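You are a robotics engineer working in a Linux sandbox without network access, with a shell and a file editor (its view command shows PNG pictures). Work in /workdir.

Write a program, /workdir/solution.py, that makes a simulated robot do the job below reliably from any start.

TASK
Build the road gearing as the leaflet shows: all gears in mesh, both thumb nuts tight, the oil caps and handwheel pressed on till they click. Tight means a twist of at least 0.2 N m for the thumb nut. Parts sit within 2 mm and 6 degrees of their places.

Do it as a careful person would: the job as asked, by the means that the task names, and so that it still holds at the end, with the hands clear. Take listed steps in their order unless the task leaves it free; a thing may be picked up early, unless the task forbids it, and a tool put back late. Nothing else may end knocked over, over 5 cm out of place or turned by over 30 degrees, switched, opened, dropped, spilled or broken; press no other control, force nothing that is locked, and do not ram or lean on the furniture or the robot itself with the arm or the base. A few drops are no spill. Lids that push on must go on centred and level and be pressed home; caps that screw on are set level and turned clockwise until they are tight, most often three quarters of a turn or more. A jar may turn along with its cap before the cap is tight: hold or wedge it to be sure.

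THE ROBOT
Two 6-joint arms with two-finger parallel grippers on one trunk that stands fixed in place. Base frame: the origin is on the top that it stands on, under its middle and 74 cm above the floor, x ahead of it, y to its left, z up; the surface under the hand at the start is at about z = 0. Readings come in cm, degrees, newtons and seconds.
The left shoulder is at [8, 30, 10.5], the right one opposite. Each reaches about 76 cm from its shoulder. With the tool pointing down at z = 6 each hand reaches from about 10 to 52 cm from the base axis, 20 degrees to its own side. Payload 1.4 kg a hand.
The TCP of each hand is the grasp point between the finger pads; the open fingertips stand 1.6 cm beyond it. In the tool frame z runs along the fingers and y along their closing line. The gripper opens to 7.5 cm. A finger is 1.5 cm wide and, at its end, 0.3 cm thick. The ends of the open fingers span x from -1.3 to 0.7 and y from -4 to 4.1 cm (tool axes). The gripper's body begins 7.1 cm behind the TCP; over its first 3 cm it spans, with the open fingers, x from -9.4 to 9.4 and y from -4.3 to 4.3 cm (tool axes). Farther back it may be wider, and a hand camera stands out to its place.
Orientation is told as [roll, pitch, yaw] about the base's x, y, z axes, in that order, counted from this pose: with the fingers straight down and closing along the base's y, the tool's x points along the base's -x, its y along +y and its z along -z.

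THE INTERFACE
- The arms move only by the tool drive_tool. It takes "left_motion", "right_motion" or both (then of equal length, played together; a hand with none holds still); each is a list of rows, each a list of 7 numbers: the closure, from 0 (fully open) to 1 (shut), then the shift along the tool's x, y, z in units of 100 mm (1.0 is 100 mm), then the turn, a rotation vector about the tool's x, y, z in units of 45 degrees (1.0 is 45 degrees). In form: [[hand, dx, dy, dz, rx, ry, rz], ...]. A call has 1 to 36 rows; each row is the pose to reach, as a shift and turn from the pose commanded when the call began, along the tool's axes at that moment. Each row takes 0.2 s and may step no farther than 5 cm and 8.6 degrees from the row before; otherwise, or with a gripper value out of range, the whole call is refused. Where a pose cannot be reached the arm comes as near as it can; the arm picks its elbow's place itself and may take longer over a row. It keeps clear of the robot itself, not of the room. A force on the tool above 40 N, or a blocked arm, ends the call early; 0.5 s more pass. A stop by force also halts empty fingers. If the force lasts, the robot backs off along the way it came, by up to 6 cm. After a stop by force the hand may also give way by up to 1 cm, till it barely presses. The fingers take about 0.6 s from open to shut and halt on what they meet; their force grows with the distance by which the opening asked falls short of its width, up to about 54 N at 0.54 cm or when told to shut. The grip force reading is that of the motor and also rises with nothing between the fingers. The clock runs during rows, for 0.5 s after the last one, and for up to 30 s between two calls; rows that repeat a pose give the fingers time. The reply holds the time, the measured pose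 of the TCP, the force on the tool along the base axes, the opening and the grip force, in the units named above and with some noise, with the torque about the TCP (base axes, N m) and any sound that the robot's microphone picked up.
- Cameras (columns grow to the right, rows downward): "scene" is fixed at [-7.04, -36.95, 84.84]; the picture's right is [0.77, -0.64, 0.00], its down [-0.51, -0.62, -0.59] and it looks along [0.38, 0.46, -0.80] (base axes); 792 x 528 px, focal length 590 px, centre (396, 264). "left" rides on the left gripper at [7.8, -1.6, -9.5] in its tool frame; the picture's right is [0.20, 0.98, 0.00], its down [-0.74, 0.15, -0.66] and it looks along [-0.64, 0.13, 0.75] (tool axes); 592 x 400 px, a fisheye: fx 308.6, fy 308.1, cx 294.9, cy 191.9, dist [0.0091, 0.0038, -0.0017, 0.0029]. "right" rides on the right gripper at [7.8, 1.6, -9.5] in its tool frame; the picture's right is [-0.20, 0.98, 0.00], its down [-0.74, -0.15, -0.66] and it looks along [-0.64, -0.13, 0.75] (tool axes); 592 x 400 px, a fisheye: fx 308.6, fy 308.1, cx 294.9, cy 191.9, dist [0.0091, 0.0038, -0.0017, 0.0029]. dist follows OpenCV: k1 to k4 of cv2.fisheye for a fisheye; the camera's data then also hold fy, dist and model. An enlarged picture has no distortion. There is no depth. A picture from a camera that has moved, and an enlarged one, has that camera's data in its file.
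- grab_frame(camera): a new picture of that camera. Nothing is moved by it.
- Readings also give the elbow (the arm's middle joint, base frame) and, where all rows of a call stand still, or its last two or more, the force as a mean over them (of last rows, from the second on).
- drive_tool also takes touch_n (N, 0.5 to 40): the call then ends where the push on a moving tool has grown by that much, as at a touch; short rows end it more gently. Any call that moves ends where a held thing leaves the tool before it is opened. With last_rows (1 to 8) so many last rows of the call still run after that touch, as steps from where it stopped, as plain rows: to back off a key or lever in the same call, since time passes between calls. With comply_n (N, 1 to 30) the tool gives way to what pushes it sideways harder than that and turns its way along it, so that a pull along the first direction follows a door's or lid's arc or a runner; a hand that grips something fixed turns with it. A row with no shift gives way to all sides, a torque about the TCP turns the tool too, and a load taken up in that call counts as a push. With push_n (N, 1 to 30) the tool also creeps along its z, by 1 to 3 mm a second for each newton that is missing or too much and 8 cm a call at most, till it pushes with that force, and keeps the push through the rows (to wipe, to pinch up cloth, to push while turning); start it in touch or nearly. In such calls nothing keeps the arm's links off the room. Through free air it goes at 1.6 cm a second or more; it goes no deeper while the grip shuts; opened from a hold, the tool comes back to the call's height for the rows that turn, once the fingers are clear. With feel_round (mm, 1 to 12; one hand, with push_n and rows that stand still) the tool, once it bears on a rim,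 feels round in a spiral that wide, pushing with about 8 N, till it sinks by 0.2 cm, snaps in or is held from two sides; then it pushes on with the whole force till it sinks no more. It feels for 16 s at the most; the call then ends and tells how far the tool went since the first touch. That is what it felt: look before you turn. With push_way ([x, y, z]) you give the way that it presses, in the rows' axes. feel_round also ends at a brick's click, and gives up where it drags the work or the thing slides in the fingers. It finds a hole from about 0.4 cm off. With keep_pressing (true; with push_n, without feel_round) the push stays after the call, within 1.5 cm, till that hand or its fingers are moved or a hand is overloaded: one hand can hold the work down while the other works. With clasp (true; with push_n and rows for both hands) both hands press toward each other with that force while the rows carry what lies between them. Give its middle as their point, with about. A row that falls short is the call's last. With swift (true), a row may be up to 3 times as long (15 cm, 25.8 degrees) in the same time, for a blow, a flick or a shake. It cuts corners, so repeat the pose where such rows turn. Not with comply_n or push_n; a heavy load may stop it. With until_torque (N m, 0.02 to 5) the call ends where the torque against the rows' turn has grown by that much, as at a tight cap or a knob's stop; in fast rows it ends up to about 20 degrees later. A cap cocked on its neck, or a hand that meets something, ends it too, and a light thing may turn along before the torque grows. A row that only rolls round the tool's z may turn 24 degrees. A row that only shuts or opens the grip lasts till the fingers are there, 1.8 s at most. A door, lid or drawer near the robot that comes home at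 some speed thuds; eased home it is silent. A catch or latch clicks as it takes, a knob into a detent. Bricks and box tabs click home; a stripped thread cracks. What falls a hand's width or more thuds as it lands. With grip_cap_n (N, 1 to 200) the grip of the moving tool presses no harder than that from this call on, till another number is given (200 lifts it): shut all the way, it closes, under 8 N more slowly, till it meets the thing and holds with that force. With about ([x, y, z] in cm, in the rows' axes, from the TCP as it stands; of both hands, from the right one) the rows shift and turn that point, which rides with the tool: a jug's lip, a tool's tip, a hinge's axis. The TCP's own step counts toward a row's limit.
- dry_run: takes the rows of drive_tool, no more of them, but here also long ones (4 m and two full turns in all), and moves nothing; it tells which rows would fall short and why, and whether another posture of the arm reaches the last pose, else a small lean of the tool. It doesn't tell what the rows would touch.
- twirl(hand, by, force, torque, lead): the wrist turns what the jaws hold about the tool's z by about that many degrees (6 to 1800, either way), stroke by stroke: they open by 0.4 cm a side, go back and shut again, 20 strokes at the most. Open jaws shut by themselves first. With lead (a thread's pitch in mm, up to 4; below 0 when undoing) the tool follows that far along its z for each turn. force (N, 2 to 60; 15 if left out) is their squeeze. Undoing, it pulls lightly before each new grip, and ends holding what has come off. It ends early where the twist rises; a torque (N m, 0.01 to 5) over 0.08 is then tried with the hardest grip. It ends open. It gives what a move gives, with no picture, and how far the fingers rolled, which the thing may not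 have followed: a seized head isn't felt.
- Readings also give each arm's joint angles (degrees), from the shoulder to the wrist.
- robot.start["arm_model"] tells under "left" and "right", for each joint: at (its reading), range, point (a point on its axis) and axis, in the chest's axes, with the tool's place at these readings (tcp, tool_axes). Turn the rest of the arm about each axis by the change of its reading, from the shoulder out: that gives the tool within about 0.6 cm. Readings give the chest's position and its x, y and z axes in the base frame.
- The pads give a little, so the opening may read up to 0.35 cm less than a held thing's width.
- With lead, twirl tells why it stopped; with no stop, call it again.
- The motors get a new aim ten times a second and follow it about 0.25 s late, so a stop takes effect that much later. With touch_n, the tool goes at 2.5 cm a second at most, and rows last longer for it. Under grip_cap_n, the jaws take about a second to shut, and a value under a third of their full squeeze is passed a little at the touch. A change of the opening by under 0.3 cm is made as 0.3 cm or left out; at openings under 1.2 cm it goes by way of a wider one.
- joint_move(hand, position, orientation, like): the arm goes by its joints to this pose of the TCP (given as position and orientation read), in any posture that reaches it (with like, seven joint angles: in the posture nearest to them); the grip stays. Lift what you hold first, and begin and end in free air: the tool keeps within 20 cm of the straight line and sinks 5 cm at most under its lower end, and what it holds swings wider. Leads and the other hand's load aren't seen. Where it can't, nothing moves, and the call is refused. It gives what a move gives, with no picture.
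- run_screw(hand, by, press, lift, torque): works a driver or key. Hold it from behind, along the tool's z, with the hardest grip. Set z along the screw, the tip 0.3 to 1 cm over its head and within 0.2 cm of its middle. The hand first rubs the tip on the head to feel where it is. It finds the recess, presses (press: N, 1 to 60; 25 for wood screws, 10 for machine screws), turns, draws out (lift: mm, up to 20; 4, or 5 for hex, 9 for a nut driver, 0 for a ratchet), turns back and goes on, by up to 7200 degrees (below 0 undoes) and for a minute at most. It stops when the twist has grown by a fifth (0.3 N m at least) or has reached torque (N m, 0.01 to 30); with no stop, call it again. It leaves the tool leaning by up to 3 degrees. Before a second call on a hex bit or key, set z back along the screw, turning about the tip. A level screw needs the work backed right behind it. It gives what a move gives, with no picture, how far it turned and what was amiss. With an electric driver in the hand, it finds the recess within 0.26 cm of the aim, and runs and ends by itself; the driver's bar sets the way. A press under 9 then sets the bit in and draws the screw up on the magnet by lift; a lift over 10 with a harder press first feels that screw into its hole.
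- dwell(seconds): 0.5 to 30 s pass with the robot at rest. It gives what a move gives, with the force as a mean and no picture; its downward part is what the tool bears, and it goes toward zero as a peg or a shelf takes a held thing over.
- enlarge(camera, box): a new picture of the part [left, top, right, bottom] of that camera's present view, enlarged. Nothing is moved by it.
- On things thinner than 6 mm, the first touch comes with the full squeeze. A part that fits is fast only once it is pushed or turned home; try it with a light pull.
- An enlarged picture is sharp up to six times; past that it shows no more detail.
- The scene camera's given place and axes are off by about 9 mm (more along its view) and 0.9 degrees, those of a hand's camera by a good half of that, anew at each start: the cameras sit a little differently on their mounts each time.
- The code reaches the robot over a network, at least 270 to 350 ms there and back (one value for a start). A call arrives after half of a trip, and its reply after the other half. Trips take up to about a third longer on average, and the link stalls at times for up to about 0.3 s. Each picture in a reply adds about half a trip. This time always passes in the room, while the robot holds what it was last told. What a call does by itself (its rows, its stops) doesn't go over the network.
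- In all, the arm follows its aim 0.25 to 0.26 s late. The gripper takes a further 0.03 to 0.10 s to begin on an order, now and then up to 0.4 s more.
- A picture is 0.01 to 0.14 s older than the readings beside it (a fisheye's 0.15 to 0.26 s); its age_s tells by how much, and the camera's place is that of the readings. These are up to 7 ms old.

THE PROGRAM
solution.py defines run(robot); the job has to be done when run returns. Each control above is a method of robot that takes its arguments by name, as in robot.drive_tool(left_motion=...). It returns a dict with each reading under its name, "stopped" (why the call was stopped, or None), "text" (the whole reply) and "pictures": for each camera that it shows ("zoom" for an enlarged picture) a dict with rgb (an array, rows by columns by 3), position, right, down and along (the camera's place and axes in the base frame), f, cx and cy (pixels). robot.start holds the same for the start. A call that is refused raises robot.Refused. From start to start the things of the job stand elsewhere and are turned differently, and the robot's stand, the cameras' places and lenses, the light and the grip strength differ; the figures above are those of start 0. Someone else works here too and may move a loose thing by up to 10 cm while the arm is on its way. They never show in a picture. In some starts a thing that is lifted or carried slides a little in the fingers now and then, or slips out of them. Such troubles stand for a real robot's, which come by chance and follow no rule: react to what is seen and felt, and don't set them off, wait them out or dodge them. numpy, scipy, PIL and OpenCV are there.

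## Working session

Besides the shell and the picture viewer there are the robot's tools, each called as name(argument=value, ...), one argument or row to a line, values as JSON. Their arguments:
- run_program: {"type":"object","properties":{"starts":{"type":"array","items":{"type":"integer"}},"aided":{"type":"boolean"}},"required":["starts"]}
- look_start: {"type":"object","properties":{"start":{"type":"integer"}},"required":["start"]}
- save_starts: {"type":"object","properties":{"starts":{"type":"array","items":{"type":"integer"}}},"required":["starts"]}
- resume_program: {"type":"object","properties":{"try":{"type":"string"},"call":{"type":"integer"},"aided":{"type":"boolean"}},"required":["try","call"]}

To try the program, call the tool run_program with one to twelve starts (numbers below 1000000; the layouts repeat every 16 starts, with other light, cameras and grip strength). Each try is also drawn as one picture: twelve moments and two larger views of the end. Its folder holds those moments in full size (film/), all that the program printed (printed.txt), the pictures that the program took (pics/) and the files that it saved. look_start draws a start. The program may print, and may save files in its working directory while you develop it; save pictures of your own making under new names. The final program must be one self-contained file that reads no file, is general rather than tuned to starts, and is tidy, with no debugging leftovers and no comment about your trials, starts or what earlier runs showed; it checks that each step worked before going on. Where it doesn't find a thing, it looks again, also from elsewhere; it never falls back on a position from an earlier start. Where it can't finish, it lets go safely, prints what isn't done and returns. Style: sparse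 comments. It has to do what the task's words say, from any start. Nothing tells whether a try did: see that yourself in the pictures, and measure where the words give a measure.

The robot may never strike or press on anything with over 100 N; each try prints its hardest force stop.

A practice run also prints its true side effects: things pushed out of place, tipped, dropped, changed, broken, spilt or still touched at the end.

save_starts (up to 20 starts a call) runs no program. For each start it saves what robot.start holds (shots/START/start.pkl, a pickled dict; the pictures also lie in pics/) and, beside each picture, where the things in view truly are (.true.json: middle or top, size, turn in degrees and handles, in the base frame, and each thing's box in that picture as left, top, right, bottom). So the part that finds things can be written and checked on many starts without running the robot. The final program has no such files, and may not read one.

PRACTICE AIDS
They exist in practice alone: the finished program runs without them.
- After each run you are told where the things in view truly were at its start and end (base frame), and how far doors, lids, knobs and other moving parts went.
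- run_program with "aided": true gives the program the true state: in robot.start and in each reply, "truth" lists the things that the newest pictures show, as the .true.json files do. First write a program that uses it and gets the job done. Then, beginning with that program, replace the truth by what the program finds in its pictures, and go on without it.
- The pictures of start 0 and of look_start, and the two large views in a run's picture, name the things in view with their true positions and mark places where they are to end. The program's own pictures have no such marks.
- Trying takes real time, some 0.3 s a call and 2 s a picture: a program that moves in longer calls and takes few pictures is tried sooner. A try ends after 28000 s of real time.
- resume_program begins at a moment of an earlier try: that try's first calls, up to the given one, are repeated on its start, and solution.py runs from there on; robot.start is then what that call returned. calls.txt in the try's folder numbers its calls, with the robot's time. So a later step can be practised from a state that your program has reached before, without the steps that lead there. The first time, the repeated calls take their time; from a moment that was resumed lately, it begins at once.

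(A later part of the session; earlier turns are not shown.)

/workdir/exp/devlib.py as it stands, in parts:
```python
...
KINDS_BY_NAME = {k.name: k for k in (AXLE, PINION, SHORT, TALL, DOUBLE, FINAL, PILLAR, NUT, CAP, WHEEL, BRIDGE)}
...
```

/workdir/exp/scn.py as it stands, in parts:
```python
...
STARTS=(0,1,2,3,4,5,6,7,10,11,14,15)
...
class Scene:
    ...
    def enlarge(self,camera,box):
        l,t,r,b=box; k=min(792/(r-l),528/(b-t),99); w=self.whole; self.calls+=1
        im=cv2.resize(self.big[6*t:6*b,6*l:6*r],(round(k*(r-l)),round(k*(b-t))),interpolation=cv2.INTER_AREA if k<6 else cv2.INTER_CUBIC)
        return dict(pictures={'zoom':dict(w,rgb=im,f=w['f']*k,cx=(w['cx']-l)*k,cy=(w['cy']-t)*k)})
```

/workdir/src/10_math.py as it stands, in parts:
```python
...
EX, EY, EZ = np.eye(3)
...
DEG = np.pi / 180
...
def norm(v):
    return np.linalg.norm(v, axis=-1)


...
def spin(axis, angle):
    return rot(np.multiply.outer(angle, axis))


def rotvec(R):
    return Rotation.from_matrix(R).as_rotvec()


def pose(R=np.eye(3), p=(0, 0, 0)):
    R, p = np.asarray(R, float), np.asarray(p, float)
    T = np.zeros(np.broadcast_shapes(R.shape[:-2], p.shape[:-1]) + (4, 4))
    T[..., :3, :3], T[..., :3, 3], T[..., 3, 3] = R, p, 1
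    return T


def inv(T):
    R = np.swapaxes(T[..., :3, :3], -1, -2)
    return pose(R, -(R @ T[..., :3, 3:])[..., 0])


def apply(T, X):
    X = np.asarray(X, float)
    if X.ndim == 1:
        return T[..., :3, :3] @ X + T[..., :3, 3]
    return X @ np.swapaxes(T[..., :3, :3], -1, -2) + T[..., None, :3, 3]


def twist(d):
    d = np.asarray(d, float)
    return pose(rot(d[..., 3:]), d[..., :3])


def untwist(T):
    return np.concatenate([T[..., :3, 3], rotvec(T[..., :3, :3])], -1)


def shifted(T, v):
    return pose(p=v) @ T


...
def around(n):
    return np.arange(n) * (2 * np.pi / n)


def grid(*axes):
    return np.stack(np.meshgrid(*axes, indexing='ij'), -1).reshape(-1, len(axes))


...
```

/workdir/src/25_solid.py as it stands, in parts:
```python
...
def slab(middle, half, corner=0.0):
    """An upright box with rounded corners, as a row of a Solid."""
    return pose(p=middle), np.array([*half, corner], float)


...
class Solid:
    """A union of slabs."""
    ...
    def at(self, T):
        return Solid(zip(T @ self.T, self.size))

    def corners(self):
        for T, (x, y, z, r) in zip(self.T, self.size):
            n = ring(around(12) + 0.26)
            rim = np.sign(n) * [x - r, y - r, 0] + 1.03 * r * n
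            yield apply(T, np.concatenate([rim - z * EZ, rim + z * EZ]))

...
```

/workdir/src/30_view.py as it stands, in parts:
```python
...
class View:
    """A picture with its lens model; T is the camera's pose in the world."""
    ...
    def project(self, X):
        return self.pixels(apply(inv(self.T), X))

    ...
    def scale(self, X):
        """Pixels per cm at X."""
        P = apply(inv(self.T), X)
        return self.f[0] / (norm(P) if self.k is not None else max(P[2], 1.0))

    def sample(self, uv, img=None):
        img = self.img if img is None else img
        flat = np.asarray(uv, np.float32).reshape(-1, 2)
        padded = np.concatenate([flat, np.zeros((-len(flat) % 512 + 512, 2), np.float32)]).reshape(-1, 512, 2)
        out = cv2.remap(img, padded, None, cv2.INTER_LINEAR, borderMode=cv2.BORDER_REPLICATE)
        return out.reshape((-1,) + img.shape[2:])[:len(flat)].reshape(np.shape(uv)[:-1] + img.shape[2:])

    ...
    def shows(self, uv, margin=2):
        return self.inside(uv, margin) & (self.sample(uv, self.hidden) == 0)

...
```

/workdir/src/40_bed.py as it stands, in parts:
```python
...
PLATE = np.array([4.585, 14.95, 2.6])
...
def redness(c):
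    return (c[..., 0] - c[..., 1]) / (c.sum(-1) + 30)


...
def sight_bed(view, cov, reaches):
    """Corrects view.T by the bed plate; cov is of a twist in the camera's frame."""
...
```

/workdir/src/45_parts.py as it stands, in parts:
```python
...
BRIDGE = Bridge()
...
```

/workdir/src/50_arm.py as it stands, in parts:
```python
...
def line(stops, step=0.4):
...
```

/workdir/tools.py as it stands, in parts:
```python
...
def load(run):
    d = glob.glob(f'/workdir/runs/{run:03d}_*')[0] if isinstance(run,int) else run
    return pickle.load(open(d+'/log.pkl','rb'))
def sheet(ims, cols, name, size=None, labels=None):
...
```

```bash
cd /workdir && cat exp/m1.py exp/m3.py exp/c1.py exp/scn.py exp/s1.py exp/mock.py exp/lay.py exp/t0.py exp/t1.py dev.py tools.py
```

```text
def setup(robot):
    job = Hands(robot); L, R = job.arms
    y0 = max(t['centre'][1] for t in robot.start['truth'] if t['name'] == 'pillar') + 21.95
    for A in (L, R):
        A.station = pose(p=[-25.5, -y0, 0])
    leaf = Solid([slab([0, 0, 0], [1, 21, 16])]).at(pose(spin(EY, 35 * DEG), [24.5, 0.6, 0]) @ pose(p=[0.8, 0, 15]))
    job.fixtures = TABLE + BED + leaf + Solid([slab([10, -25.4, 1], [12, 6.6, 1]), slab([11, 0, 0.6], [0.8, 11, 0.6]), slab([11, 10.3, 0.6], [1.7, 0.7, 0.6]), slab([11, -10.3, 0.6], [1.7, 0.7, 0.6]),
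        drum(5.8, 0, 9, -25.5, -y0), slab([10, 75 - y0, 7], [40, 20, 7]), slab([10, -75 - y0, 7], [40, 20, 7])] + [drum(4.5, 0, 12, -19.5, s * 30 - y0) for s in (1, -1)])
    for A in (L, R):
        A.travel([A.inverse(tool_pose([6.5, (30 if A is L else -30) - y0, 14], 0, -5 * DEG)), job.home(A)])
    r = robot.grab_frame(camera='scene'); seen = []
    for t in robot.start['truth'] + r['truth']:
        k = KINDS_BY_NAME[t['name']]; c = np.add(t['centre'], [-25.5, -y0, 0])
        if any(n == k.name and norm(c - d) < 0.7 for n, d in seen): continue
        seen.append((k.name, c))
        if k is BRIDGE: T = pose(spin(EZ, (t['yaw'] + 90) * DEG), [c[0], c[1], t['foot_top_z'][0]])
        elif t['tilt'] > 20: T = pose(spin(EZ, t['yaw'] * DEG) @ spin(EY, t['tilt'] * DEG), c) @ pose(p=-k.middle)
        else: T = pose(p=[c[0], c[1], t['foot_top_z'][0]])
        job.parts.append(Part(k, T))
    log([(p.kind.name, p.centre.round(1).tolist()) for p in job.parts])
    rng = np.random.default_rng(2)
    for A in (L, R):
        views = []; solid = job.solid()
        for _ in range(3000):
            if len(views) == 7: break
            T = tool_pose([rng.uniform(-13, 8), rng.uniform(-22, 22), rng.uniform(13.5, 20)], rng.uniform(-np.pi, np.pi), rng.uniform(-35, 35) * DEG)
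            q = A.inverse(T)
            if A.slack(q) < 3 * DEG or room(A, q[None], solid, 7.5)[0] < 2.5 or self_room(A, q[None])[0] < 4: continue
            v = A.first; v.T = T @ A.mount()
            uv = v.project(grid([-4, 4], [-14, 0, 14], [2.3]))
            if not (v.inside(uv, 15) & (uv[:, 1] < 230)).sum() >= 5: continue
            job.park(job.other(A))
            stops = find_route(A, q, solid + arm_solid(job.other(A)), 3.0)
            if stops is None: continue
            A.travel(stops); views.append(job.sight(A))
        assert len(views) == 7; log('fingers', A.sight_fingers(views).support); A.calibrate()
    job.seats = [Seat(PINION, BUSH_Y[0], 2.05, 3.6)] + [Seat(AXLE, y, 2.0, 3.6) for y in BUSH_Y[1:]]
    job.seats += [Seat(SHORT, BUSH_Y[2], 3.6, 8.5), Seat(TALL, BUSH_Y[3], 3.6, 8.5), Seat(DOUBLE, BUSH_Y[1], 3.6, 8.5), Seat(DOUBLE, BUSH_Y[2], 4.6, 8.5), Seat(FINAL, BUSH_Y[3], 5.6, 8.5)]
    job.seats += [Seat(PILLAR, y, 2.6, STUD_TOP) for y in STUD_Y] + [Seat(BRIDGE, 0, 7.8, 10.15)]
    job.phase = 0
    return job

def spots(job, part):
    P = grid(np.arange(-20, 22, 3.), np.arange(-24, 25, 3.), [1.0]); s = Solid(job.solid(part).slabs[1:])
    free = s.distance(P, 9) - part.kind.radius
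    P = P[free > 3]; return P[np.argsort(norm(P[:, :2] - [0, 0]) - free[free > 3].clip(0, 5))] * [1, 1, 0]

def mount(job, seat):
    for attempt in range(3):
        loose = [p for p in job.parts if p.kind is seat.kind and p.seat is None]
        t0 = time.time()
        plans = [p for p in (job.plan(p, seat.T, seat.entry - seat.z + 1.5, seat) for p in loose) if p]
        if not plans:
            part = loose[0]
            for c in spots(job, part)[:25]:
                first = job.plan(part, pose(p=c), 3.0)
                if first:
                    job.parts.remove(part); second = job.plan(Part(part.kind, pose(p=c)), seat.T, seat.entry - seat.z + 1.5); job.parts.append(part)
                    if second: break
            else: raise Trouble('no plan')
            log('RELAY', part.kind.name, first.arm.name, c, round(time.time() - t0, 1))
            job.fetch(first); arm = first.arm
            job.go(arm, arm.inverse(shifted(first.place, 3 * EZ))); job.sight(arm); job.study_hold(arm)
            T = job.aimed(arm, pose(p=c), first.place); arm.settle(shifted(T, EZ), PAD, 0.2)
            log('  down', arm.move(shifted(T, -0.1 * EZ), pace=0.4, touch_n=5, free=False)); part.T = arm.T @ arm.hold
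            arm.grip(first.width + 1); arm.load = None; arm.move(shifted(arm.T, hover_lift(part.kind, part.T, arm.T, 3) * EZ)); part.T = pose(p=[*part.T[:2, 3], 0])
            continue
        plan = min(plans, key=lambda p: p.cost); arm, part, kind = plan.arm, plan.part, seat.kind
        log('MOUNT', kind.name, seat.y, arm.name, 'cost', plan.cost, 'G', plan.G[:3, 3], 'pitch', np.arctan2(-plan.G[0, 2], -plan.G[2, 2]) / DEG, 'plan s', round(time.time() - t0, 1), 't', job.robot.t)
        job.fetch(plan)
        up = seat.entry - seat.z
        job.go(arm, arm.inverse(shifted(plan.place, (up + 1.5) * EZ)))
        mate = None
        if kind.wheels and kind is not PINION: mate = (12 * (-np.pi / 2 - job.phase) - np.pi) / 28 + np.pi / 2
        offsets = [(0, 0), (0, 0), (.15, 0), (-.15, 0), (0, .15), (0, -.15)]
        for k, off in enumerate(offsets):
            job.sight(arm); job.study_hold(arm)
            T = shifted(job.aimed(arm, seat.T, plan.place, mate), [*off, 0])
            arm.settle(shifted(T, (up + 0.5) * EZ), arm.hold[:3, 3])
            log('  at', (arm.T @ arm.hold)[:3, 3] - seat.T[:3, 3])
            stopped = arm.move(shifted(T, (up - 0.5) * EZ), shifted(T, -0.25 * EZ), pace=0.5, touch_n=7, free=False, rest=2)
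            foot = (arm.T @ arm.hold)[:3, 3] - seat.T[:3, 3]
            log('  insert', stopped, 'foot', foot, 'up', up, 'F', arm.get('contact_force'), 'M', arm.get('moment'), 'gap', arm.gap)
            if foot[2] < 0.45: break
            v = job.sight(arm); z = arm.zoom((arm.T @ arm.hold)[:3, 3], kind.radius + 2.5)
            if z: note('stuck', arm, z)
            arm.move(shifted(T, (up + 0.8) * EZ), free=False)
        else: raise Trouble('does not go in')
        arm.grip(plan.width + 0.9); arm.load = None; part.T = pose((arm.T @ arm.hold)[:3, :3], seat.T[:3, 3]); part.T[:3, :3] = aligning(part.T[:3, 2], EZ) @ part.T[:3, :3]; part.seat = seat; seat.part = part
        arm.move(shifted(arm.T, hover_lift(kind, seat.T, arm.T, up + 1.5) * EZ), free=False)
        arm.grip(FULL_GAP); job.sight(arm)
        fit = job.look_at(arm, part, [0.2, 0.2, 0.6, 0, 0, 0], [0.05, 0.05, 0.5, 0.02, 0.02, 0.001])
        log('  placed', fit.T[:3, 3] - seat.T[:3, 3], 'axis', fit.T[:3, 2] / DEG, fit.score)
        if kind is PINION: job.phase = heading(fit.T[:3, 0])
        if kind is DOUBLE:
            v = arm.zoom(part.centre, 4); ph, sc = tooth_phase(v, fit.T, kind, kind.wheels[1], job.blocker(arm, v, part)); job.phase = heading(fit.T[:3, 0]) + ph; log('  phase', ph / DEG, sc)
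        return

def run(robot):
    robot = Counted(robot)
    try:
        job = setup(robot); checkpoint(job, 'setup')
        for k, seat in enumerate(job.seats):
            mount(job, seat); checkpoint(job, k)
        job.park(job.arms[0]); job.park(job.arms[1])
    except Exception: log(traceback.format_exc())
    save()
def state(arm, tag, y, point=None):
    P = (arm.T @ arm.hold)[:3, 3] if point is None else apply(arm.T, point)
    log('  ', tag, 'at', P - [0, y, 0], 'F', arm.get('contact_force'), 'M', arm.get('moment'), 'gap', arm.gap, (arm.reply['stopped'] or '')[:90], 't', arm.reply['t'])

def sight2(job, arm):
    view = arm.picture(); br = next(p for p in job.parts if p.kind is BRIDGE)
    view.T = start = arm.forward(view.q) @ arm.mount()
    fit = refine(view, br.T, start, 2 * arm.camera_doubt(view.q), outline_of(BRIDGE, view, job.blocker(arm, view, br)), [8, 5, 3, 2, 1.5], noise=0.7)
    view.T = br.T @ inv(fit.T) @ start
    arm.fix = inv(arm.forward(view.q)) @ view.T @ inv(arm.mount())
    log('  sight2', fit.support, fit.count, arm.fix[:3, 3], rotvec(arm.fix[:3, :3]) / DEG); fit.T = br.T; note('sight', arm, view, BRIDGE, fit)

def bring(job, seat, part, lo=-99, hi=99):
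    g = grasps_of(part.kind); pitch = np.arctan2(-g.G[:, 0, 2], -g.G[:, 2, 2]) / DEG
    g.cost[(pitch < lo) | (pitch > hi)] = np.inf
    plan = job.plan(part, seat.T, seat.entry - seat.z + 1.5, seat)
    if not plan: log('no plan', seat.kind.name, part.centre); return None, None
    arm, kind = plan.arm, seat.kind
    log('MOUNT', kind.name, seat.y, arm.name, 'cost', plan.cost, 'G', plan.G[:3, 3], 'pitch', np.arctan2(-plan.G[0, 2], -plan.G[2, 2]) / DEG, 't', job.robot.t)
    job.fetch(plan)
    up = seat.entry - seat.z
    job.go(arm, arm.inverse(shifted(plan.place, (up + 1.5) * EZ)))
    sight2(job, arm); job.study_hold(arm)
    T = job.aimed(arm, seat.T, plan.place)
    arm.settle(shifted(T, (up + 0.5) * EZ), arm.hold[:3, 3]); state(arm, 'hover', seat.y)
    return plan, T

def inspect(job, arm, part, y):
    sight2(job, arm)
    fit = job.look_at(arm, part, [0.2, 0.2, 0.8, 0.1, 0.1, 0], [0.1, 0.1, 0.5, 0.1, 0.1, 0.001]); part.T = fit.T
    log('  placed', fit.T[:3, 3] - [0, y, 0], 'axis', fit.T[:3, 2] / DEG, fit.score)

def leave(job, plan, seat):
    arm, part = plan.arm, plan.part
    part.T = pose(p=[0, seat.y, (arm.T @ arm.hold)[2, 3]]); part.seat = seat
    arm.grip(plan.width + 0.9); arm.load = None
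    arm.move(shifted(arm.T, hover_lift(part.kind, part.T, arm.T, 2.5) * EZ), free=False); inspect(job, arm, part, seat.y)

def lean(arm, q, point, forces, **k):
    return arm.drive([arm.root @ joints_to_pose(q + arm.strain(q, point, -f * EZ)) for f in forces], **k)

def put(job, seat, part, lo=-99, hi=99):
    plan, T = bring(job, seat, part, lo, hi)
    if not plan: return
    arm = plan.arm; up = seat.entry - seat.z
    for dz in (0, -0.3) if part.kind is CAP else (0, -0.5, -1.0):
        arm.move(shifted(T, (up + dz) * EZ), pace=0.4, free=False, rest=2); state(arm, f'down {dz}', seat.y)
    q = arm.read_joints(arm.command)
    if part.kind is CAP:
        for f in (1, 2, 3):
            lean(arm, q, arm.hold[:3, 3], [f - .5, f, f]); state(arm, f'lean {f}', seat.y)
        lean(arm, q, arm.hold[:3, 3], [2, 1, 0, 0]); state(arm, 'eased', seat.y)
    leave(job, plan, seat); return True

POINT = np.array([0.03, 0, TIP])
def press(job, part, y):
    top = apply(part.T, part.kind.height * EZ); best = None; solid = job.solid(part)
    A = grid(around(24), np.array([-12, -6, 0, 6, 12]) * DEG, np.array([-8, 0, 8]) * DEG)
    Rs = spin(EZ, A[:, 0]) @ spin(EY, A[:, 1]) @ spin(EX, A[:, 2]) @ DOWN
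    P = pose(Rs, top - Rs @ POINT)
    for arm in job.arms:
        cost = reach_costs(arm, P, solid, np.full(len(P), 0.5), (0.0, 2.5)); ok = np.flatnonzero(cost < np.inf)
        if not len(ok): continue
        q = arm.inverse(P[ok]); s = arm.strain(q, POINT, -30 * EZ)
        c = cost[ok] + norm(s) / (8 * DEG) + (norm(A[ok, 1:]) / (8 * DEG)) ** 2 + np.where(arm.slack(q + s) > 3 * DEG, 0, np.inf)
        k = c.argmin()
        if best is None or c[k] < best[0]: best = c[k], arm, P[ok[k]], A[ok[k]], s[k]
    c, arm, T, a, s = best
    log('PRESS', part.kind.name, arm.name, c, a / DEG, 'strain', s / DEG, 'q', arm.inverse(T) / DEG)
    arm.opening = 3.0; job.go(arm, arm.inverse(shifted(T, 2.5 * EZ))); inspect(job, arm, part, y)
    top = apply(part.T, part.kind.height * EZ); T = pose(T[:3, :3], top - T[:3, :3] @ POINT)
    arm.grip(0.5, 60); arm.settle(shifted(T, 0.5 * EZ), POINT); state(arm, 'hover', y, POINT); note('hover', arm, arm.zoom(top, 3))
    arm.move(shifted(T, -0.2 * EZ), pace=0.3, free=False, rest=2); state(arm, 'touch', y, POINT)
    q = arm.read_joints(arm.command)
    for f in range(4, 37, 4):
        st = lean(arm, q, POINT, [f - 3, f - 2, f - 1, f, f, f]); state(arm, f'lean {f}', y, POINT)
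        extra = [l for l in arm.reply['text'].split('\n') if not l.startswith(('left_', 'right_', 't:', 'chest'))]
        if extra: log('    ', extra, [k for k in arm.reply if not k.startswith(('left_', 'right_'))])
        if st or 'click' in arm.reply['text'] or norm(apply(arm.T, POINT)[:2] - top[:2]) > 0.7: break
    note('pressed', arm, arm.zoom(top, 3))
    lean(arm, q, POINT, list(np.linspace(f, 0, 8)) + [0]); state(arm, 'eased', y, POINT)
    arm.move(shifted(T, 2.5 * EZ), free=False); arm.grip(4); inspect(job, arm, part, y)

def face(job, part):
    best = None; rng = np.random.default_rng(0); solid = job.solid()
    for _ in range(1500):
        arm = job.arms[int(part.centre[1] < 0)]
        R = (spin(EZ, rng.uniform(-np.pi, np.pi)) @ rot(rng.normal(size=3) * [0.4, 0.4, 0]) @ DOWN)
        T = pose(R, part.centre - R @ [-3, 0, 9]); q = arm.inverse(T); eye = (T @ arm.mount())[:3, 3]
        if arm.slack(q) < 4 * DEG or room(arm, q[None], solid, 7.5)[0] < 1.5 or self_room(arm, q[None])[0] < 3: continue
        c = -unit(eye - part.centre)[2]
        if best is None or c < best[0]: best = c, q
    arm.opening = 7.5; job.go(arm, best[1]); fits = []
    for k in range(2):
        part.T = turned(part.T, part.centre, EZ, np.pi)
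        fits.append(job.look_at(arm, part, [1, 1, 0.2, 0, 0, 0.2], [1, 1, 0.12, 0.01, 0.01, 0.2]))
    part.T = max(fits, key=lambda f: f.score).T

def nut(job, seat):
    part = next(p for p in job.parts if p.kind is NUT)
    plan, T = bring(job, seat, part); arm = plan.arm
    for dz in (0, -0.6):
        arm.move(shifted(T, (seat.entry - seat.z + dz) * EZ), pace=0.4, free=False, rest=2); state(arm, f'down {dz}', seat.y)
    z = (arm.T @ arm.hold)[2, 3]; solid = job.solid(part)
    def at(a, z): return pose(spin(EZ, a), [0, seat.y, z]) @ inv(pose(p=seat.T[:3, 3])) @ T
    A = np.arange(-180, 181, 5) * DEG; P = np.array([at(a, z) for a in A])
    ok = reach_costs(arm, P, solid, np.full(len(P), 3.6), (0.0,)) < np.inf
    lo = hi = 36
    while lo > 0 and ok[lo - 1]: lo -= 1
    while hi < 72 and ok[hi + 1]: hi += 1
    log('  range', A[lo] / DEG, A[hi] / DEG); a = 0; total = 0
    def arc(a, b, z): return [at(s, z) for s in np.linspace(a, b, int(abs(b - a) / (2 * DEG)) + 2)]
    for k in range(14):
        st = arm.trace(arc(a, A[lo], z - 0.15), pace=2, free=False, until_torque=0.15, rest=2)
        b = wrap(heading((arm.T @ inv(at(a, z)))[:3, 0]) + 2) - 2; total += b; a += b
        z = (arm.T @ arm.hold)[2, 3]; state(arm, f'stroke {k} total {total / DEG:.0f}', seat.y)
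        arm.grip(3.6); arm.load = None; part.T = pose(p=[0, seat.y, z])
        fit = job.look_at(arm, part, [0.1, 0.1, 0.4, 0, 0, 0], [0.1, 0.1, 0.5, 0.03, 0.03, 0.001], 3); log('     seen', fit.T[:3, 3] - [0, seat.y, 0], fit.T[:3, 2] / DEG)
        z = fit.T[2, 3]
        arm.trace(arc(a, A[hi], z), pace=2); a = A[hi]
        arm.grip(0, 200 if st else 30); arm.load = part
        if st: break
    for k in range(8):
        st = arm.trace(arc(a, a - 4 * DEG, z), pace=0.3, free=False, rest=3); a -= 4 * DEG
        state(arm, f'tighten {k} turn {heading((arm.T @ inv(at(a, z)))[:3, 0]) / DEG:.1f} grip {arm.get("finger_force")}', seat.y)
    arm.trace(arc(a, a + 4 * DEG, z), pace=0.3, free=False, rest=3); state(arm, 'back', seat.y)
    leave(job, plan, seat)

def run(robot):
    robot = Counted(robot); LIMIT[0] = 2400
    try:
        job = restore(robot, '/workdir/runs/012_start3/state_11.pkl')
        for a in job.arms: a.reply = robot.start; job.park(a)
        y0 = -job.arms[0].station[1, 3]
        for t in robot.grab_frame(camera='scene')['truth']:
            k = KINDS_BY_NAME.get(t['name']); c = np.add(t['centre'], [-25.5, -y0, 0])
            if k in (WHEEL, CAP) and not any(p.kind is k and norm(p.centre - c) < 1 for p in job.parts):
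                job.parts.append(Part(k, pose(spin(EZ, t['yaw'] * DEG) @ spin(EY, t['tilt'] * DEG), c) @ pose(p=-k.middle)))
        todo0 = [(Seat(WHEEL, BUSH_Y[0], 8.7, 10.2), next(p for p in job.parts if p.kind is WHEEL))]
        seat, part = todo0[0]
        if put(job, seat, part): press(job, part, seat.y)
        seats = [Seat(CAP, y, 8.68, 9.28) for y in BUSH_Y[1:]]
        for part in [p for p in job.parts if p.kind is CAP]:
            try:
                face(job, part)
                for seat in seats:
                    if put(job, seat, part, 40, 70): seats.remove(seat); press(job, part, seat.y); break
            except Trouble as e: log('trouble', e)
        nut(job, Seat(NUT, STUD_Y[1], 8.6, STUD_TOP))
        job.park(job.arms[0]); job.park(job.arms[1])
    except Exception: log(traceback.format_exc())
    save()
def run(robot):
    robot = Counted(robot); job = Hands(robot); out = []
    def pack(r, key):
        p = dict(r['pictures'][key]); p['rgb'] = cv2.imencode('.jpg', p['rgb'], [1, 96, cv2.IMWRITE_JPEG_SAMPLING_FACTOR, cv2.IMWRITE_JPEG_SAMPLING_FACTOR_444])[1]; return p
    try:
        for A in job.arms:
            s = np.sign(A.root[1, 3]); A.travel([A.inverse(tool_pose([32, 30 * s, 14], 0, -5 * DEG)), job.home(A)])
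        v = View(robot.start['pictures']['scene']); P = grid(np.arange(2, 58, 2.), np.arange(-46, 50, 2.), [1.]); uv = v.project(P); Q = []
        for A in job.arms:
            opts = [np.array([np.sign(A.root[1, 3]) * a, *b, 0, 0]) * DEG for b in ((-12, 78, 62), (12, 52, 65), (34, 36, 45)) for a in (22, 60, 90, 115)]
            hid = [v.sample(uv, v.cover(arm_solid(A, q)))[v.inside(uv)].mean() + 0.003 * k for k, q in enumerate(opts)]
            q = opts[int(np.argmin(hid))]; log(A.name, np.array(hid), q / DEG); A.travel([q]); Q.append(A.q)
        for k in range(1):
            r = robot.grab_frame(camera='scene'); d = dict(Q=Q, reply={a: b for a, b in r.items() if a != 'pictures'}, whole=pack(r, 'scene'), tiles=[])
            v = View(r['pictures']['scene'])
            for i in range(6):
                for j in range(6):
                    box = [132 * i, 88 * j, 132 * i + 132, 88 * j + 88]
                    P = v.on_plane(grid(box[::2], box[1::2]), 0)
                    if P[:, 0].max() > -2 and P[:, 0].min() < 62 and P[:, 1].max() > -52 and P[:, 1].min() < 54:
                        d['tiles'].append((box, pack(robot.enlarge(camera='scene', box=box), 'zoom')))
            out.append(d)
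    except Exception: log(traceback.format_exc())
    pickle.dump(dict(views=out, start={a: b for a, b in robot.start.items() if a != 'pictures'}, first={c: pack(robot.start, c) for c in ('scene', 'left', 'right')}), open('scene.pkl', 'wb'))
import pickle, cv2, numpy as np
from lay import things
STARTS=(0,1,2,3,4,5,6,7,10,11,14,15)
def un(p): return dict(p,rgb=cv2.imdecode(p['rgb'],1))
class Scene:
    def __init__(self,s):
        D=pickle.load(open(f'/workdir/runs/016_start{s}/scene.pkl','rb')); d=D['views'][0]; self.Q=d['Q']
        self.start=dict(D['start'],pictures={c:un(p) for c,p in D['first'].items()}); self.whole=un(d['whole'])
        self.big=cv2.resize(self.whole['rgb'],None,fx=6,fy=6,interpolation=cv2.INTER_CUBIC)
        for (l,t,r,b),p in d['tiles']: self.big[6*t:6*b,6*l:6*r]=un(p)['rgb']
        T={}
        for t in things(s)+d['reply']['truth']+D['start']['truth']: T[t['name'],round(t['centre'][0]),round(t['centre'][1])]=t
        self.truth=list(T.values()); self.calls=0
    def grab_frame(self,camera): return dict(pictures={'scene':self.whole})
    def enlarge(self,camera,box):
        l,t,r,b=box; k=min(792/(r-l),528/(b-t),99); w=self.whole; self.calls+=1
        im=cv2.resize(self.big[6*t:6*b,6*l:6*r],(round(k*(r-l)),round(k*(b-t))),interpolation=cv2.INTER_AREA if k<6 else cv2.INTER_CUBIC)
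        return dict(pictures={'zoom':dict(w,rgb=im,f=w['f']*k,cx=(w['cx']-l)*k,cy=(w['cy']-t)*k)})
from dev import *
def un(p): return dict(p,rgb=cv2.imdecode(p['rgb'],1))
class Rb: pass
ims=[]
for s in (1,4,7):
    D=pickle.load(open(f'runs/015_start{s}/scene.pkl','rb')); r=Rb(); r.start=dict(D['start'],pictures={c:un(p) for c,p in D['first'].items()})
    arms=[Arm(r,h) for h in ('left','right')]
    for d in D['views']:
        v=View(un(d['whole'])); m=np.zeros((v.h,v.w),np.uint8)
        for a in arms:
            q=np.array([np.sign(a.root[1,3])*(22 if d is D['views'][0] else 75),-12,78,62,0,0])*DEG
            for X in (arm_solid(a,q)+stand_solid(a)).corners(): v.paint(m,X)
        im=v.img.astype(np.uint8); cv2.drawContours(im,cv2.findContours(m,cv2.RETR_LIST,cv2.CHAIN_APPROX_NONE)[0],-1,(0,255,255),1); ims.append(im)
print(arms[0].root[:3,3])
sheet([ims[i] for i in (0,2,4,5)],2,'a',(660,440))
# kinematic stand-in for the robot: follows commands exactly, no contacts, blank pictures
import pickle, json, numpy as np, sys, os
from lay import things
def make(G, s):
    pose,inv,twist,DEG=G['pose'],G['inv'],G['twist'],G['DEG']; Rot=G['Rotation']
    class Mock:
        class Refused(Exception): pass
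        def __init__(self):
            self.start=pickle.load(open(f'/workdir/shots/{s}/start.pkl','rb')); self.start['truth']=things(s)
            self.r={k:v for k,v in self.start.items() if k not in('pictures','arm_model')}; self.T={}; self.lens={}; self.width={}
            for h in ('left','right'):
                self.T[h]=pose(Rot.from_euler('xyz',self.r[h+'_orientation'],degrees=True).as_matrix()@G['DOWN'],self.r[h+'_position'])
                self.lens[h]=inv(self.T[h])@G['View'](self.start['pictures'][h]).read
        def reply(self):
            for h,T in self.T.items():
                self.r[h+'_position']=T[:3,3].tolist(); self.r[h+'_orientation']=Rot.from_matrix(T[:3,:3]@G['DOWN']).as_euler('xyz',degrees=True).tolist()
            return dict(self.r,text='',stopped=None)
        def drive_tool(self,**k):
            for h in self.T:
                rows=k.get(h+'_motion')
                if rows:
                    rows=np.array(rows); assert 1<=len(rows)<=36 and np.isfinite(rows).all() and 0<=rows[:,0].min() and rows[:,0].max()<=1
                    P=np.concatenate([np.eye(4)[None],twist(rows[:,1:]*[10,10,10,45*DEG,45*DEG,45*DEG])]); d=G['untwist'](inv(P[:-1])@P[1:])
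                    if G['norm'](d[:,:3]).max()>5 or G['norm'](d[:,3:]).max()>8.6*DEG: raise self.Refused(f'step too long {d}')
                    self.T[h]=self.T[h]@P[-1]; self.r[h+'_finger_gap']=max(7.5*(1-rows[-1,0]),self.width.get(h,0)); self.r['t']+=.2*len(rows)+.9
            return self.reply()
        def dry_run(self,**k): return dict(text='every row is in reach')
        def grab_frame(self,camera):
            p=dict(self.start['pictures'][camera]); self.r['t']+=.5
            if camera!='scene':
                C=self.T[camera]@self.lens[camera]; p.update(position=C[:3,3],right=C[:3,0],down=C[:3,1],along=C[:3,2])
            return dict(self.reply(),pictures={camera:p})
        def enlarge(self,camera,box):
            r=self.grab_frame(camera); r['pictures']={'zoom':r['pictures'][camera]}; return r
    return Mock()
import json
def things(s):
    T={}
    for c in ('scene','left','right'):
        for t in json.load(open(f'/workdir/shots/{s}/pics/000_{c}.true.json'))['things']: T[(t['name'],tuple(t['centre']))]=t
    return list(T.values())
if __name__=='__main__':
    names=set()
    for s in range(16):
        L=things(s); names|={t['name'] for t in L}
        print(s,'; '.join(f"{t['name'][:6]}({t['centre'][0]:.0f},{t['centre'][1]:.0f})"+(f"t{t['tilt']}" if t.get('tilt') and t['name']!='oil cap' else '') for t in L if t['name'] not in('stub axle','pillar')))
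    print(names)
    print([t for t in things(0) if t['name'] not in ('stub axle','pillar','oil cap','double gear')])
import sys,os; from mock import make
os.makedirs('/tmp/mk',exist_ok=True); os.chdir('/tmp/mk')
G=globals(); exec(compile(open('/workdir/solution.py').read(),'/workdir/solution.py','exec'),G)
for s in map(int,sys.argv[1:]):
    open('log.txt','w').close(); run(make(G,s)); os.system("cat log.txt")
import sys,os; from mock import make
os.makedirs('/tmp/mk',exist_ok=True); os.chdir('/tmp/mk')
G={'__name__':'__main__'}; G=globals(); exec(compile(open('/workdir/solution.py').read(),'/workdir/solution.py','exec'),G)
LIMIT[0]=200
def locate(view,kind,T,*a,**k): return Fit(T,None,1,100,.6)
def tooth_phase(*a): return 0,1
Arm.localise=lambda *a:True; Arm.sight_fingers=lambda *a:Fit(0,0,1,1); Arm.calibrate=lambda *a:None
def note(*a): pass
def checkpoint(*a): pass
_f=Hands.fetch
def fetch(self,plan): self.robot.r.width[plan.arm.name]=plan.width-.1; _f(self,plan); self.robot.r.width[plan.arm.name]=0
Hands.fetch=fetch
for s in map(int,sys.argv[1:]):
    open('log.txt','w').close(); t=time.time(); run(make(G,s)); print('== start',s,round(time.time()-t)); os.system("grep -E -A12 'Traceback|WATCHDOG' log.txt; grep -E 'MOUNT|RELAY' log.txt")
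import glob as _g, pickle, time
for _f in sorted(_g.glob('/workdir/src/[0-9]*.py')): exec(compile(open(_f).read(),_f,'exec'))
from tools import *
np.set_printoptions(precision=2, suppress=True, linewidth=170)
def read_pose(r,h):
    a=np.radians(r[h+'_orientation']); return pose(spin(EZ,a[2])@spin(EY,a[1])@spin(EX,a[0])@DOWN,r[h+'_position'])
def overlay(v, items, z=1):
    im=np.ascontiguousarray(np.clip(v.img,0,255).astype(np.uint8))
    if z!=1: im=cv2.resize(im,None,fx=z,fy=z,interpolation=cv2.INTER_CUBIC)
    for k,X in enumerate(items):
        col=[(0,255,255),(255,0,255),(0,255,0),(255,255,0)][k%4]
        for u in v.project(X):
            if abs(u).max()<5000: cv2.circle(im,tuple(int(x) for x in ((u+.5)*z-.5)*8),7,col,-1,cv2.LINE_AA,3)
    return im
def view_of(d):
    v=View.__new__(View); v.img=(d['rgb'] if d['rgb'].ndim==3 else cv2.imdecode(d['rgb'],1)).astype(np.float32); v.h,v.w=v.img.shape[:2]; v.f,v.c,v.k,v.T,v.read,v.q=d['f'],d['c'],d['k'],d['T'],d['read'],d['q']
    v.hidden=np.zeros((v.h,v.w),np.uint8); v.tensors={}; v.d=d
    return v

KINDS_BY_NAME = {k.name: k for k in (AXLE, PINION, SHORT, TALL, DOUBLE, FINAL, PILLAR, NUT, CAP, WHEEL, BRIDGE)}
def log(*a): print(*[np.round(x, 2).tolist() if isinstance(x, (np.ndarray, float, np.floating)) else x for x in a])
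def note(*a): pass
def show(run, ids, name='a', cols=4, size=440):
    L=load(run); ims=[]
    for i in ids:
        d=L[i]; v=view_of(d); items=[]
        if d.get('fit') is not None: items=[apply(d['fit'],outline_of(KINDS_BY_NAME[d['kind']],v)(d['fit']).X)]
        im=overlay(v,items); ims.append(cv2.resize(im,(size,int(size*v.h/v.w)),interpolation=cv2.INTER_AREA))
    sheet(ims,cols,name,None,[f"{i} {L[i]['tag']} {L[i].get('score') or 0:.2f}" for i in ids])
import pickle, cv2, numpy as np, glob
def load(run):
    d = glob.glob(f'/workdir/runs/{run:03d}_*')[0] if isinstance(run,int) else run
    return pickle.load(open(d+'/log.pkl','rb'))
def sheet(ims, cols, name, size=None, labels=None):
    if size: ims=[cv2.resize(i,size,interpolation=cv2.INTER_AREA) for i in ims]
    h=max(i.shape[0] for i in ims); w=max(i.shape[1] for i in ims)
    rows=(len(ims)+cols-1)//cols
    out=np.zeros((rows*h,cols*w,3),np.uint8)
    for k,i in enumerate(ims):
        y,x=k//cols*h,k%cols*w
        out[y:y+i.shape[0],x:x+i.shape[1]]=i
        if labels is not None: cv2.putText(out,str(labels[k]),(x+4,y+16),0,.5,(255,255,0),1,cv2.LINE_AA)
    cv2.imwrite(f'/workdir/v/{name}.png',out[...,::-1])
```

```bash
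cd /workdir && cat > src/65_chart.py <<'EOF'
# ---------------------------------------------------------------- charts of the table

class Chart:
    """A picture laid out on the level plane through middle."""

    def __init__(self, view, middle, half, step):
        marks = np.arange(-int(half / step), int(half / step) + 1) * step
        self.view, self.middle, self.step, self.n = view, np.array(middle, float), step, len(marks)
        self.P = self.middle + np.stack([*np.meshgrid(marks, marks), np.zeros((self.n, self.n))], -1)
        uv, blur = view.project(self.P), 0.35 * step * view.scale(self.middle)
        self.seen = view.shows(uv) & (apply(inv(view.T), self.P)[..., 2] > 1)
        self.rgb = view.sample(uv, cv2.GaussianBlur(view.img, (0, 0), max(blur, 0.4)))

    def cells(self, X):
        eye = self.view.T[:3, 3]
        X = eye + (X - eye) * (self.middle[2] - eye[2]) / np.minimum(X[..., 2:] - eye[2], -2.0)
        return (X - self.P[0, 0])[..., :2] / self.step

    def stamp(self, solid, grow=0.0):
        """The cells that a solid hides."""
        mask = np.zeros((self.n, self.n), np.uint8)
        for X in solid.corners():
            hull = cv2.convexHull(np.clip(4 * self.cells(X), -3e4, 3e4).round().astype(np.int32))
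            cv2.fillConvexPoly(mask, hull, 1, shift=2)
        return swell(mask, grow / self.step)

    def scan(self, layers, T):
        """Slides solids at T over the chart. Layers are (solid, evidence), the later ones in front; gives (cm2, pose)."""
        total, taken = 0, np.zeros((self.n, self.n), bool)
        for solid, evidence in layers[::-1]:
            mask = self.stamp(solid.at(T)) & ~taken
            taken |= mask
            total = total + cv2.filter2D(np.float32(evidence * self.seen), -1, np.float32(mask), borderType=cv2.BORDER_CONSTANT)
        best = np.unravel_index(total.argmax(), total.shape)
        return total[best] * self.step ** 2, shifted(T, self.P[best] - self.middle)


def swell(mask, cells):
    size = 2 * int(round(abs(cells))) + 1
    return (cv2.dilate if cells > 0 else cv2.erode)(np.uint8(mask), cv2.getStructuringElement(cv2.MORPH_ELLIPSE, (size, size))) > 0
EOF
cat > exp/s2.py <<'EOF'
from dev import *
from scn import *
class J: pass
def scene_zoom(robot, whole, X, margin=0.0):
    uv = whole.project(X); pad = margin * whole.scale(X.mean(0))
    low, high = np.clip(uv.min(0) - pad, 0, [whole.w-20, whole.h-20]), np.clip(uv.max(0) + pad, 20, [whole.w, whole.h])
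    v = View(robot.enlarge(camera='scene', box=[int(b) for b in (*low, *high)])['pictures']['zoom']); v.T = whole.T
    return v
def bed(s):
    R = Scene(s); v = View(R.whole); ch = Chart(v, [30, 0, PLATE[2]], 45, 0.5)
    ev = np.clip((redness(ch.rgb) - 0.24) * 10, -1, 1); plate = Solid([slab([0, 0, PLATE[2]], [*PLATE[:2], 0])])
    sc, T = max((ch.scan([(plate, ev)], pose(spin(EZ, a), [30, 0, 0])) for a in around(72)[:36]), key=lambda f: f[0])
    z = scene_zoom(R, v, apply(T, grid([-6, 6], [-17, 17], [2.6]))); fits = []
    for flip in (0, np.pi):
        z.T = inv(T @ pose(spin(EZ, flip))) @ v.read
        cov = np.diag([1.0, 1.0, 1.5] + [1.0 * DEG] * 3) ** 2
        A = inv(z.T); J6 = np.stack([untwist(A @ twist(1e-4 * d) @ z.T) / 1e-4 for d in np.eye(6)[[0, 1, 5]]], 1)
        fits.append(sight_bed(z, cov + J6 @ np.diag([1, 1, 3 * DEG]) ** 2 @ J6.T, [20, 12, 7, 4, 2.5, 2]))
    f = max(fits, key=lambda f: f.support); S = v.read @ inv(f.T); v.T = f.T
    return R, v, sc, T, fits, S
if __name__ == '__main__':
    out = {}
    for s in STARTS:
        t = time.time(); R, v, sc, T, fits, S = bed(s); out[s] = v.T
        y0 = max(t['centre'][1] for t in R.truth if t['name'] == 'pillar') + 21.95
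        print(s, round(sc), T[:2, 3], [round(f.support, 2) for f in fits], S[:3, 3] - [25.5, y0, 0], rotvec(S[:3, :3]) / DEG, v.read[:3, 3], round(time.time() - t, 1))
    pickle.dump(out, open('exp/scene_T.pkl', 'wb'))
EOF
timeout 300 ./py exp/s2.py
```

```text
0 175 [24.5  9.5] [np.float64(0.97), np.float64(0.7)] [-1.22 -0.54  0.82] [ 0.06 -0.09  0.28] [ -7.04 -36.95  84.84] 0.2
1 151 [26.5  9. ] [np.float64(0.99), np.float64(0.72)] [ 0.97 -0.46  0.97] [ 0.41 -0.24 -0.63] [ -3.25  -6.75 108.23] 0.2
2 157 [25.5  9.5] [np.float64(0.97), np.float64(0.7)] [-0.33  0.06  1.29] [0.12 0.05 0.39] [-13.99   9.57 105.41] 0.2
3 125 [27.  12.5] [np.float64(0.99), np.float64(0.7)] [0.63 2.74 1.91] [ 1.01 -0.53  0.34] [-14.26  -8.13 105.11] 0.2
4 131 [25.5 -2. ] [np.float64(0.97), np.float64(0.7)] [-0.16 -0.71  1.3 ] [-0.95 -0.25 -0.36] [-6.86 43.22 93.68] 0.2
5 91 [27.   4.5] [np.float64(0.96), np.float64(0.6)] [ 0.21 -2.22  2.72] [ 0.33 -0.62 -0.34] [-23.81 -85.21 100.84] 0.2
6 179 [26.   0.5] [np.float64(0.97), np.float64(0.7)] [0.63 1.11 0.3 ] [ 0.52 -0.63 -0.24] [-11.34  49.16  96.42] 0.2
7 187 [25.5  9. ] [np.float64(0.97), np.float64(0.7)] [-0.3  -1.05  0.81] [ 0.01  0.08 -0.53] [-13.37 -43.69  78.47] 0.2
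10 69 [26.5  9.5] [np.float64(0.6), np.float64(0.51)] [ 1.32  0.59 -0.03] [ 0.4   0.05 -0.41] [  0.03 -74.61  47.3 ] 0.2
11 110 [25.  -0.5] [np.float64(0.97), np.float64(0.7)] [-0.55 -0.05 -0.17] [-0.47  0.78  0.39] [-8.26 48.46 89.29] 0.2
14 85 [26.  -0.5] [np.float64(0.97), np.float64(0.7)] [ 1.08 -0.42 -0.83] [-0.29  0.42  1.47] [-14.    62.89 109.31] 0.2
15 153 [24.5  0. ] [np.float64(0.98), np.float64(0.71)] [-0.58  0.22 -1.15] [ 0.04 -0.08 -0.76] [ 0.   50.38 87.3 ] 0.2
```

```bash
cd /workdir && cat > exp/s3.py <<'EOF'
from s2 import *
TS = pickle.load(open('exp/scene_T.pkl', 'rb'))
def truth_parts(R):
    y0 = max(t['centre'][1] for t in R.truth if t['name'] == 'pillar') + 21.95; out = []
    for t in R.truth:
        k = KINDS_BY_NAME[t['name']]; c = np.add(t['centre'], [-25.5, -y0 - .05, 0])
        if any(n is k and norm(c - apply(T, n.middle)) < 0.8 for n, T in out): continue
        if k is BRIDGE: T = pose(spin(EZ, (t['yaw'] + 90) * DEG), [c[0], c[1], t['foot_top_z'][0]])
        elif t['tilt'] > 20: T = pose(spin(EZ, t['yaw'] * DEG) @ spin(EY, t['tilt'] * DEG), c) @ pose(p=-k.middle)
        else: T = pose(p=[c[0], c[1], t['foot_top_z'][0]])
        out.append((k, T))
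    return out, y0
if __name__ == '__main__':
    ims = []
    for s in STARTS:
        R = Scene(s); v = View(R.whole); v.T = TS[s]
        ch = Chart(v, [5, -5, 0], 50, 0.25); im = (ch.rgb * ch.seen[..., None]).astype(np.uint8)
        ims.append(np.ascontiguousarray(im.transpose(1, 0, 2)[::-1, ::-1]))
    sheet(ims, 4, 'a', (350, 350), STARTS)
EOF
timeout 300 ./py exp/s3.py
```

```text
(no output)
```

View /workdir/v/a.png

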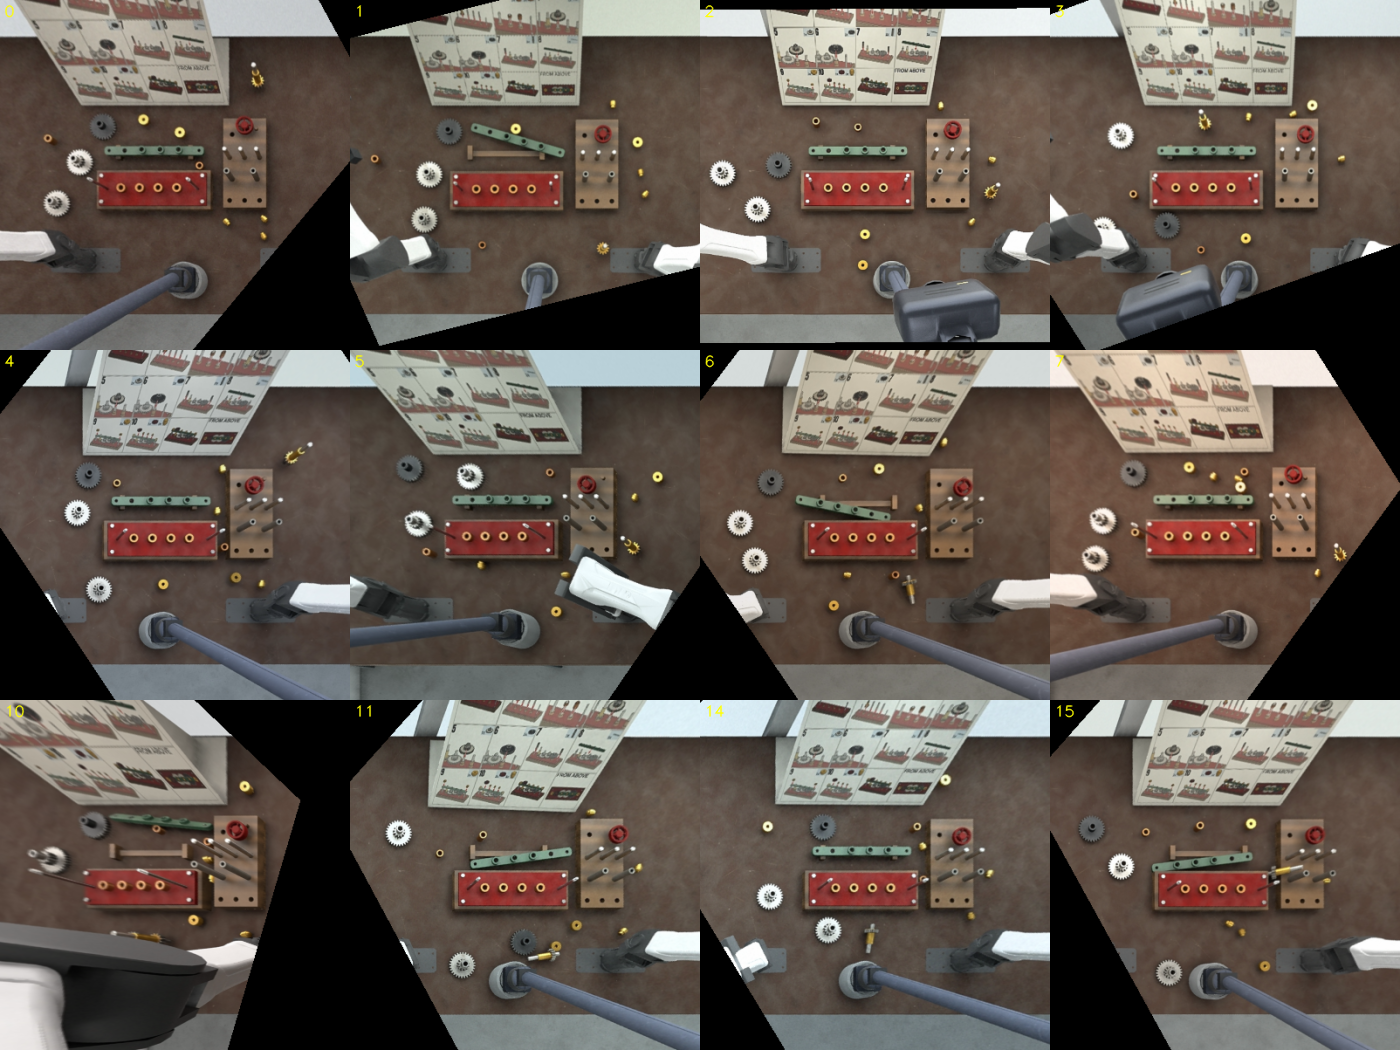

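```bash
cd /workdir && cat > exp/s4.py <<'EOF'
from s3 import *
def gridded(s, mid, half, step, every=2):
    R = Scene(s); v = View(R.whole); v.T = TS[s]
    z = scene_zoom(R, v, np.add(mid, grid([-half, half], [-half, half], [0])))
    big = View(dict(R.whole, rgb=R.big, f=R.whole['f'] * 6, cx=R.whole['cx'] * 6, cy=R.whole['cy'] * 6)); big.T = TS[s]
    ch = Chart(big, mid, half, step); im = np.ascontiguousarray(ch.rgb.astype(np.uint8))
    for a in range(int(mid[0] - half), int(mid[0] + half) + 1):
        if a % every == 0:
            u = int((a - ch.P[0, 0, 0]) / step + .5); cv2.line(im, (u, 0), (u, 9999), (0, 255, 255) if a % 10 == 0 else (90, 140, 140)); cv2.putText(im, str(a), (u + 1, 10), 0, .35, (255, 255, 0))
    for a in range(int(mid[1] - half), int(mid[1] + half) + 1):
        if a % every == 0:
            u = int((a - ch.P[0, 0, 1]) / step + .5); cv2.line(im, (0, u), (9999, u), (0, 255, 255) if a % 10 == 0 else (90, 140, 140)); cv2.putText(im, str(a), (1, u - 2), 0, .35, (255, 255, 0))
    return im
if __name__ == '__main__':
    sheet([gridded(1, [8, -25, 2], 14, .04), gridded(1, [11, 0, 1.2], 14, .04)], 2, 'a')
EOF
timeout 300 ./py exp/s4.py
```

```text
(no output)
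```

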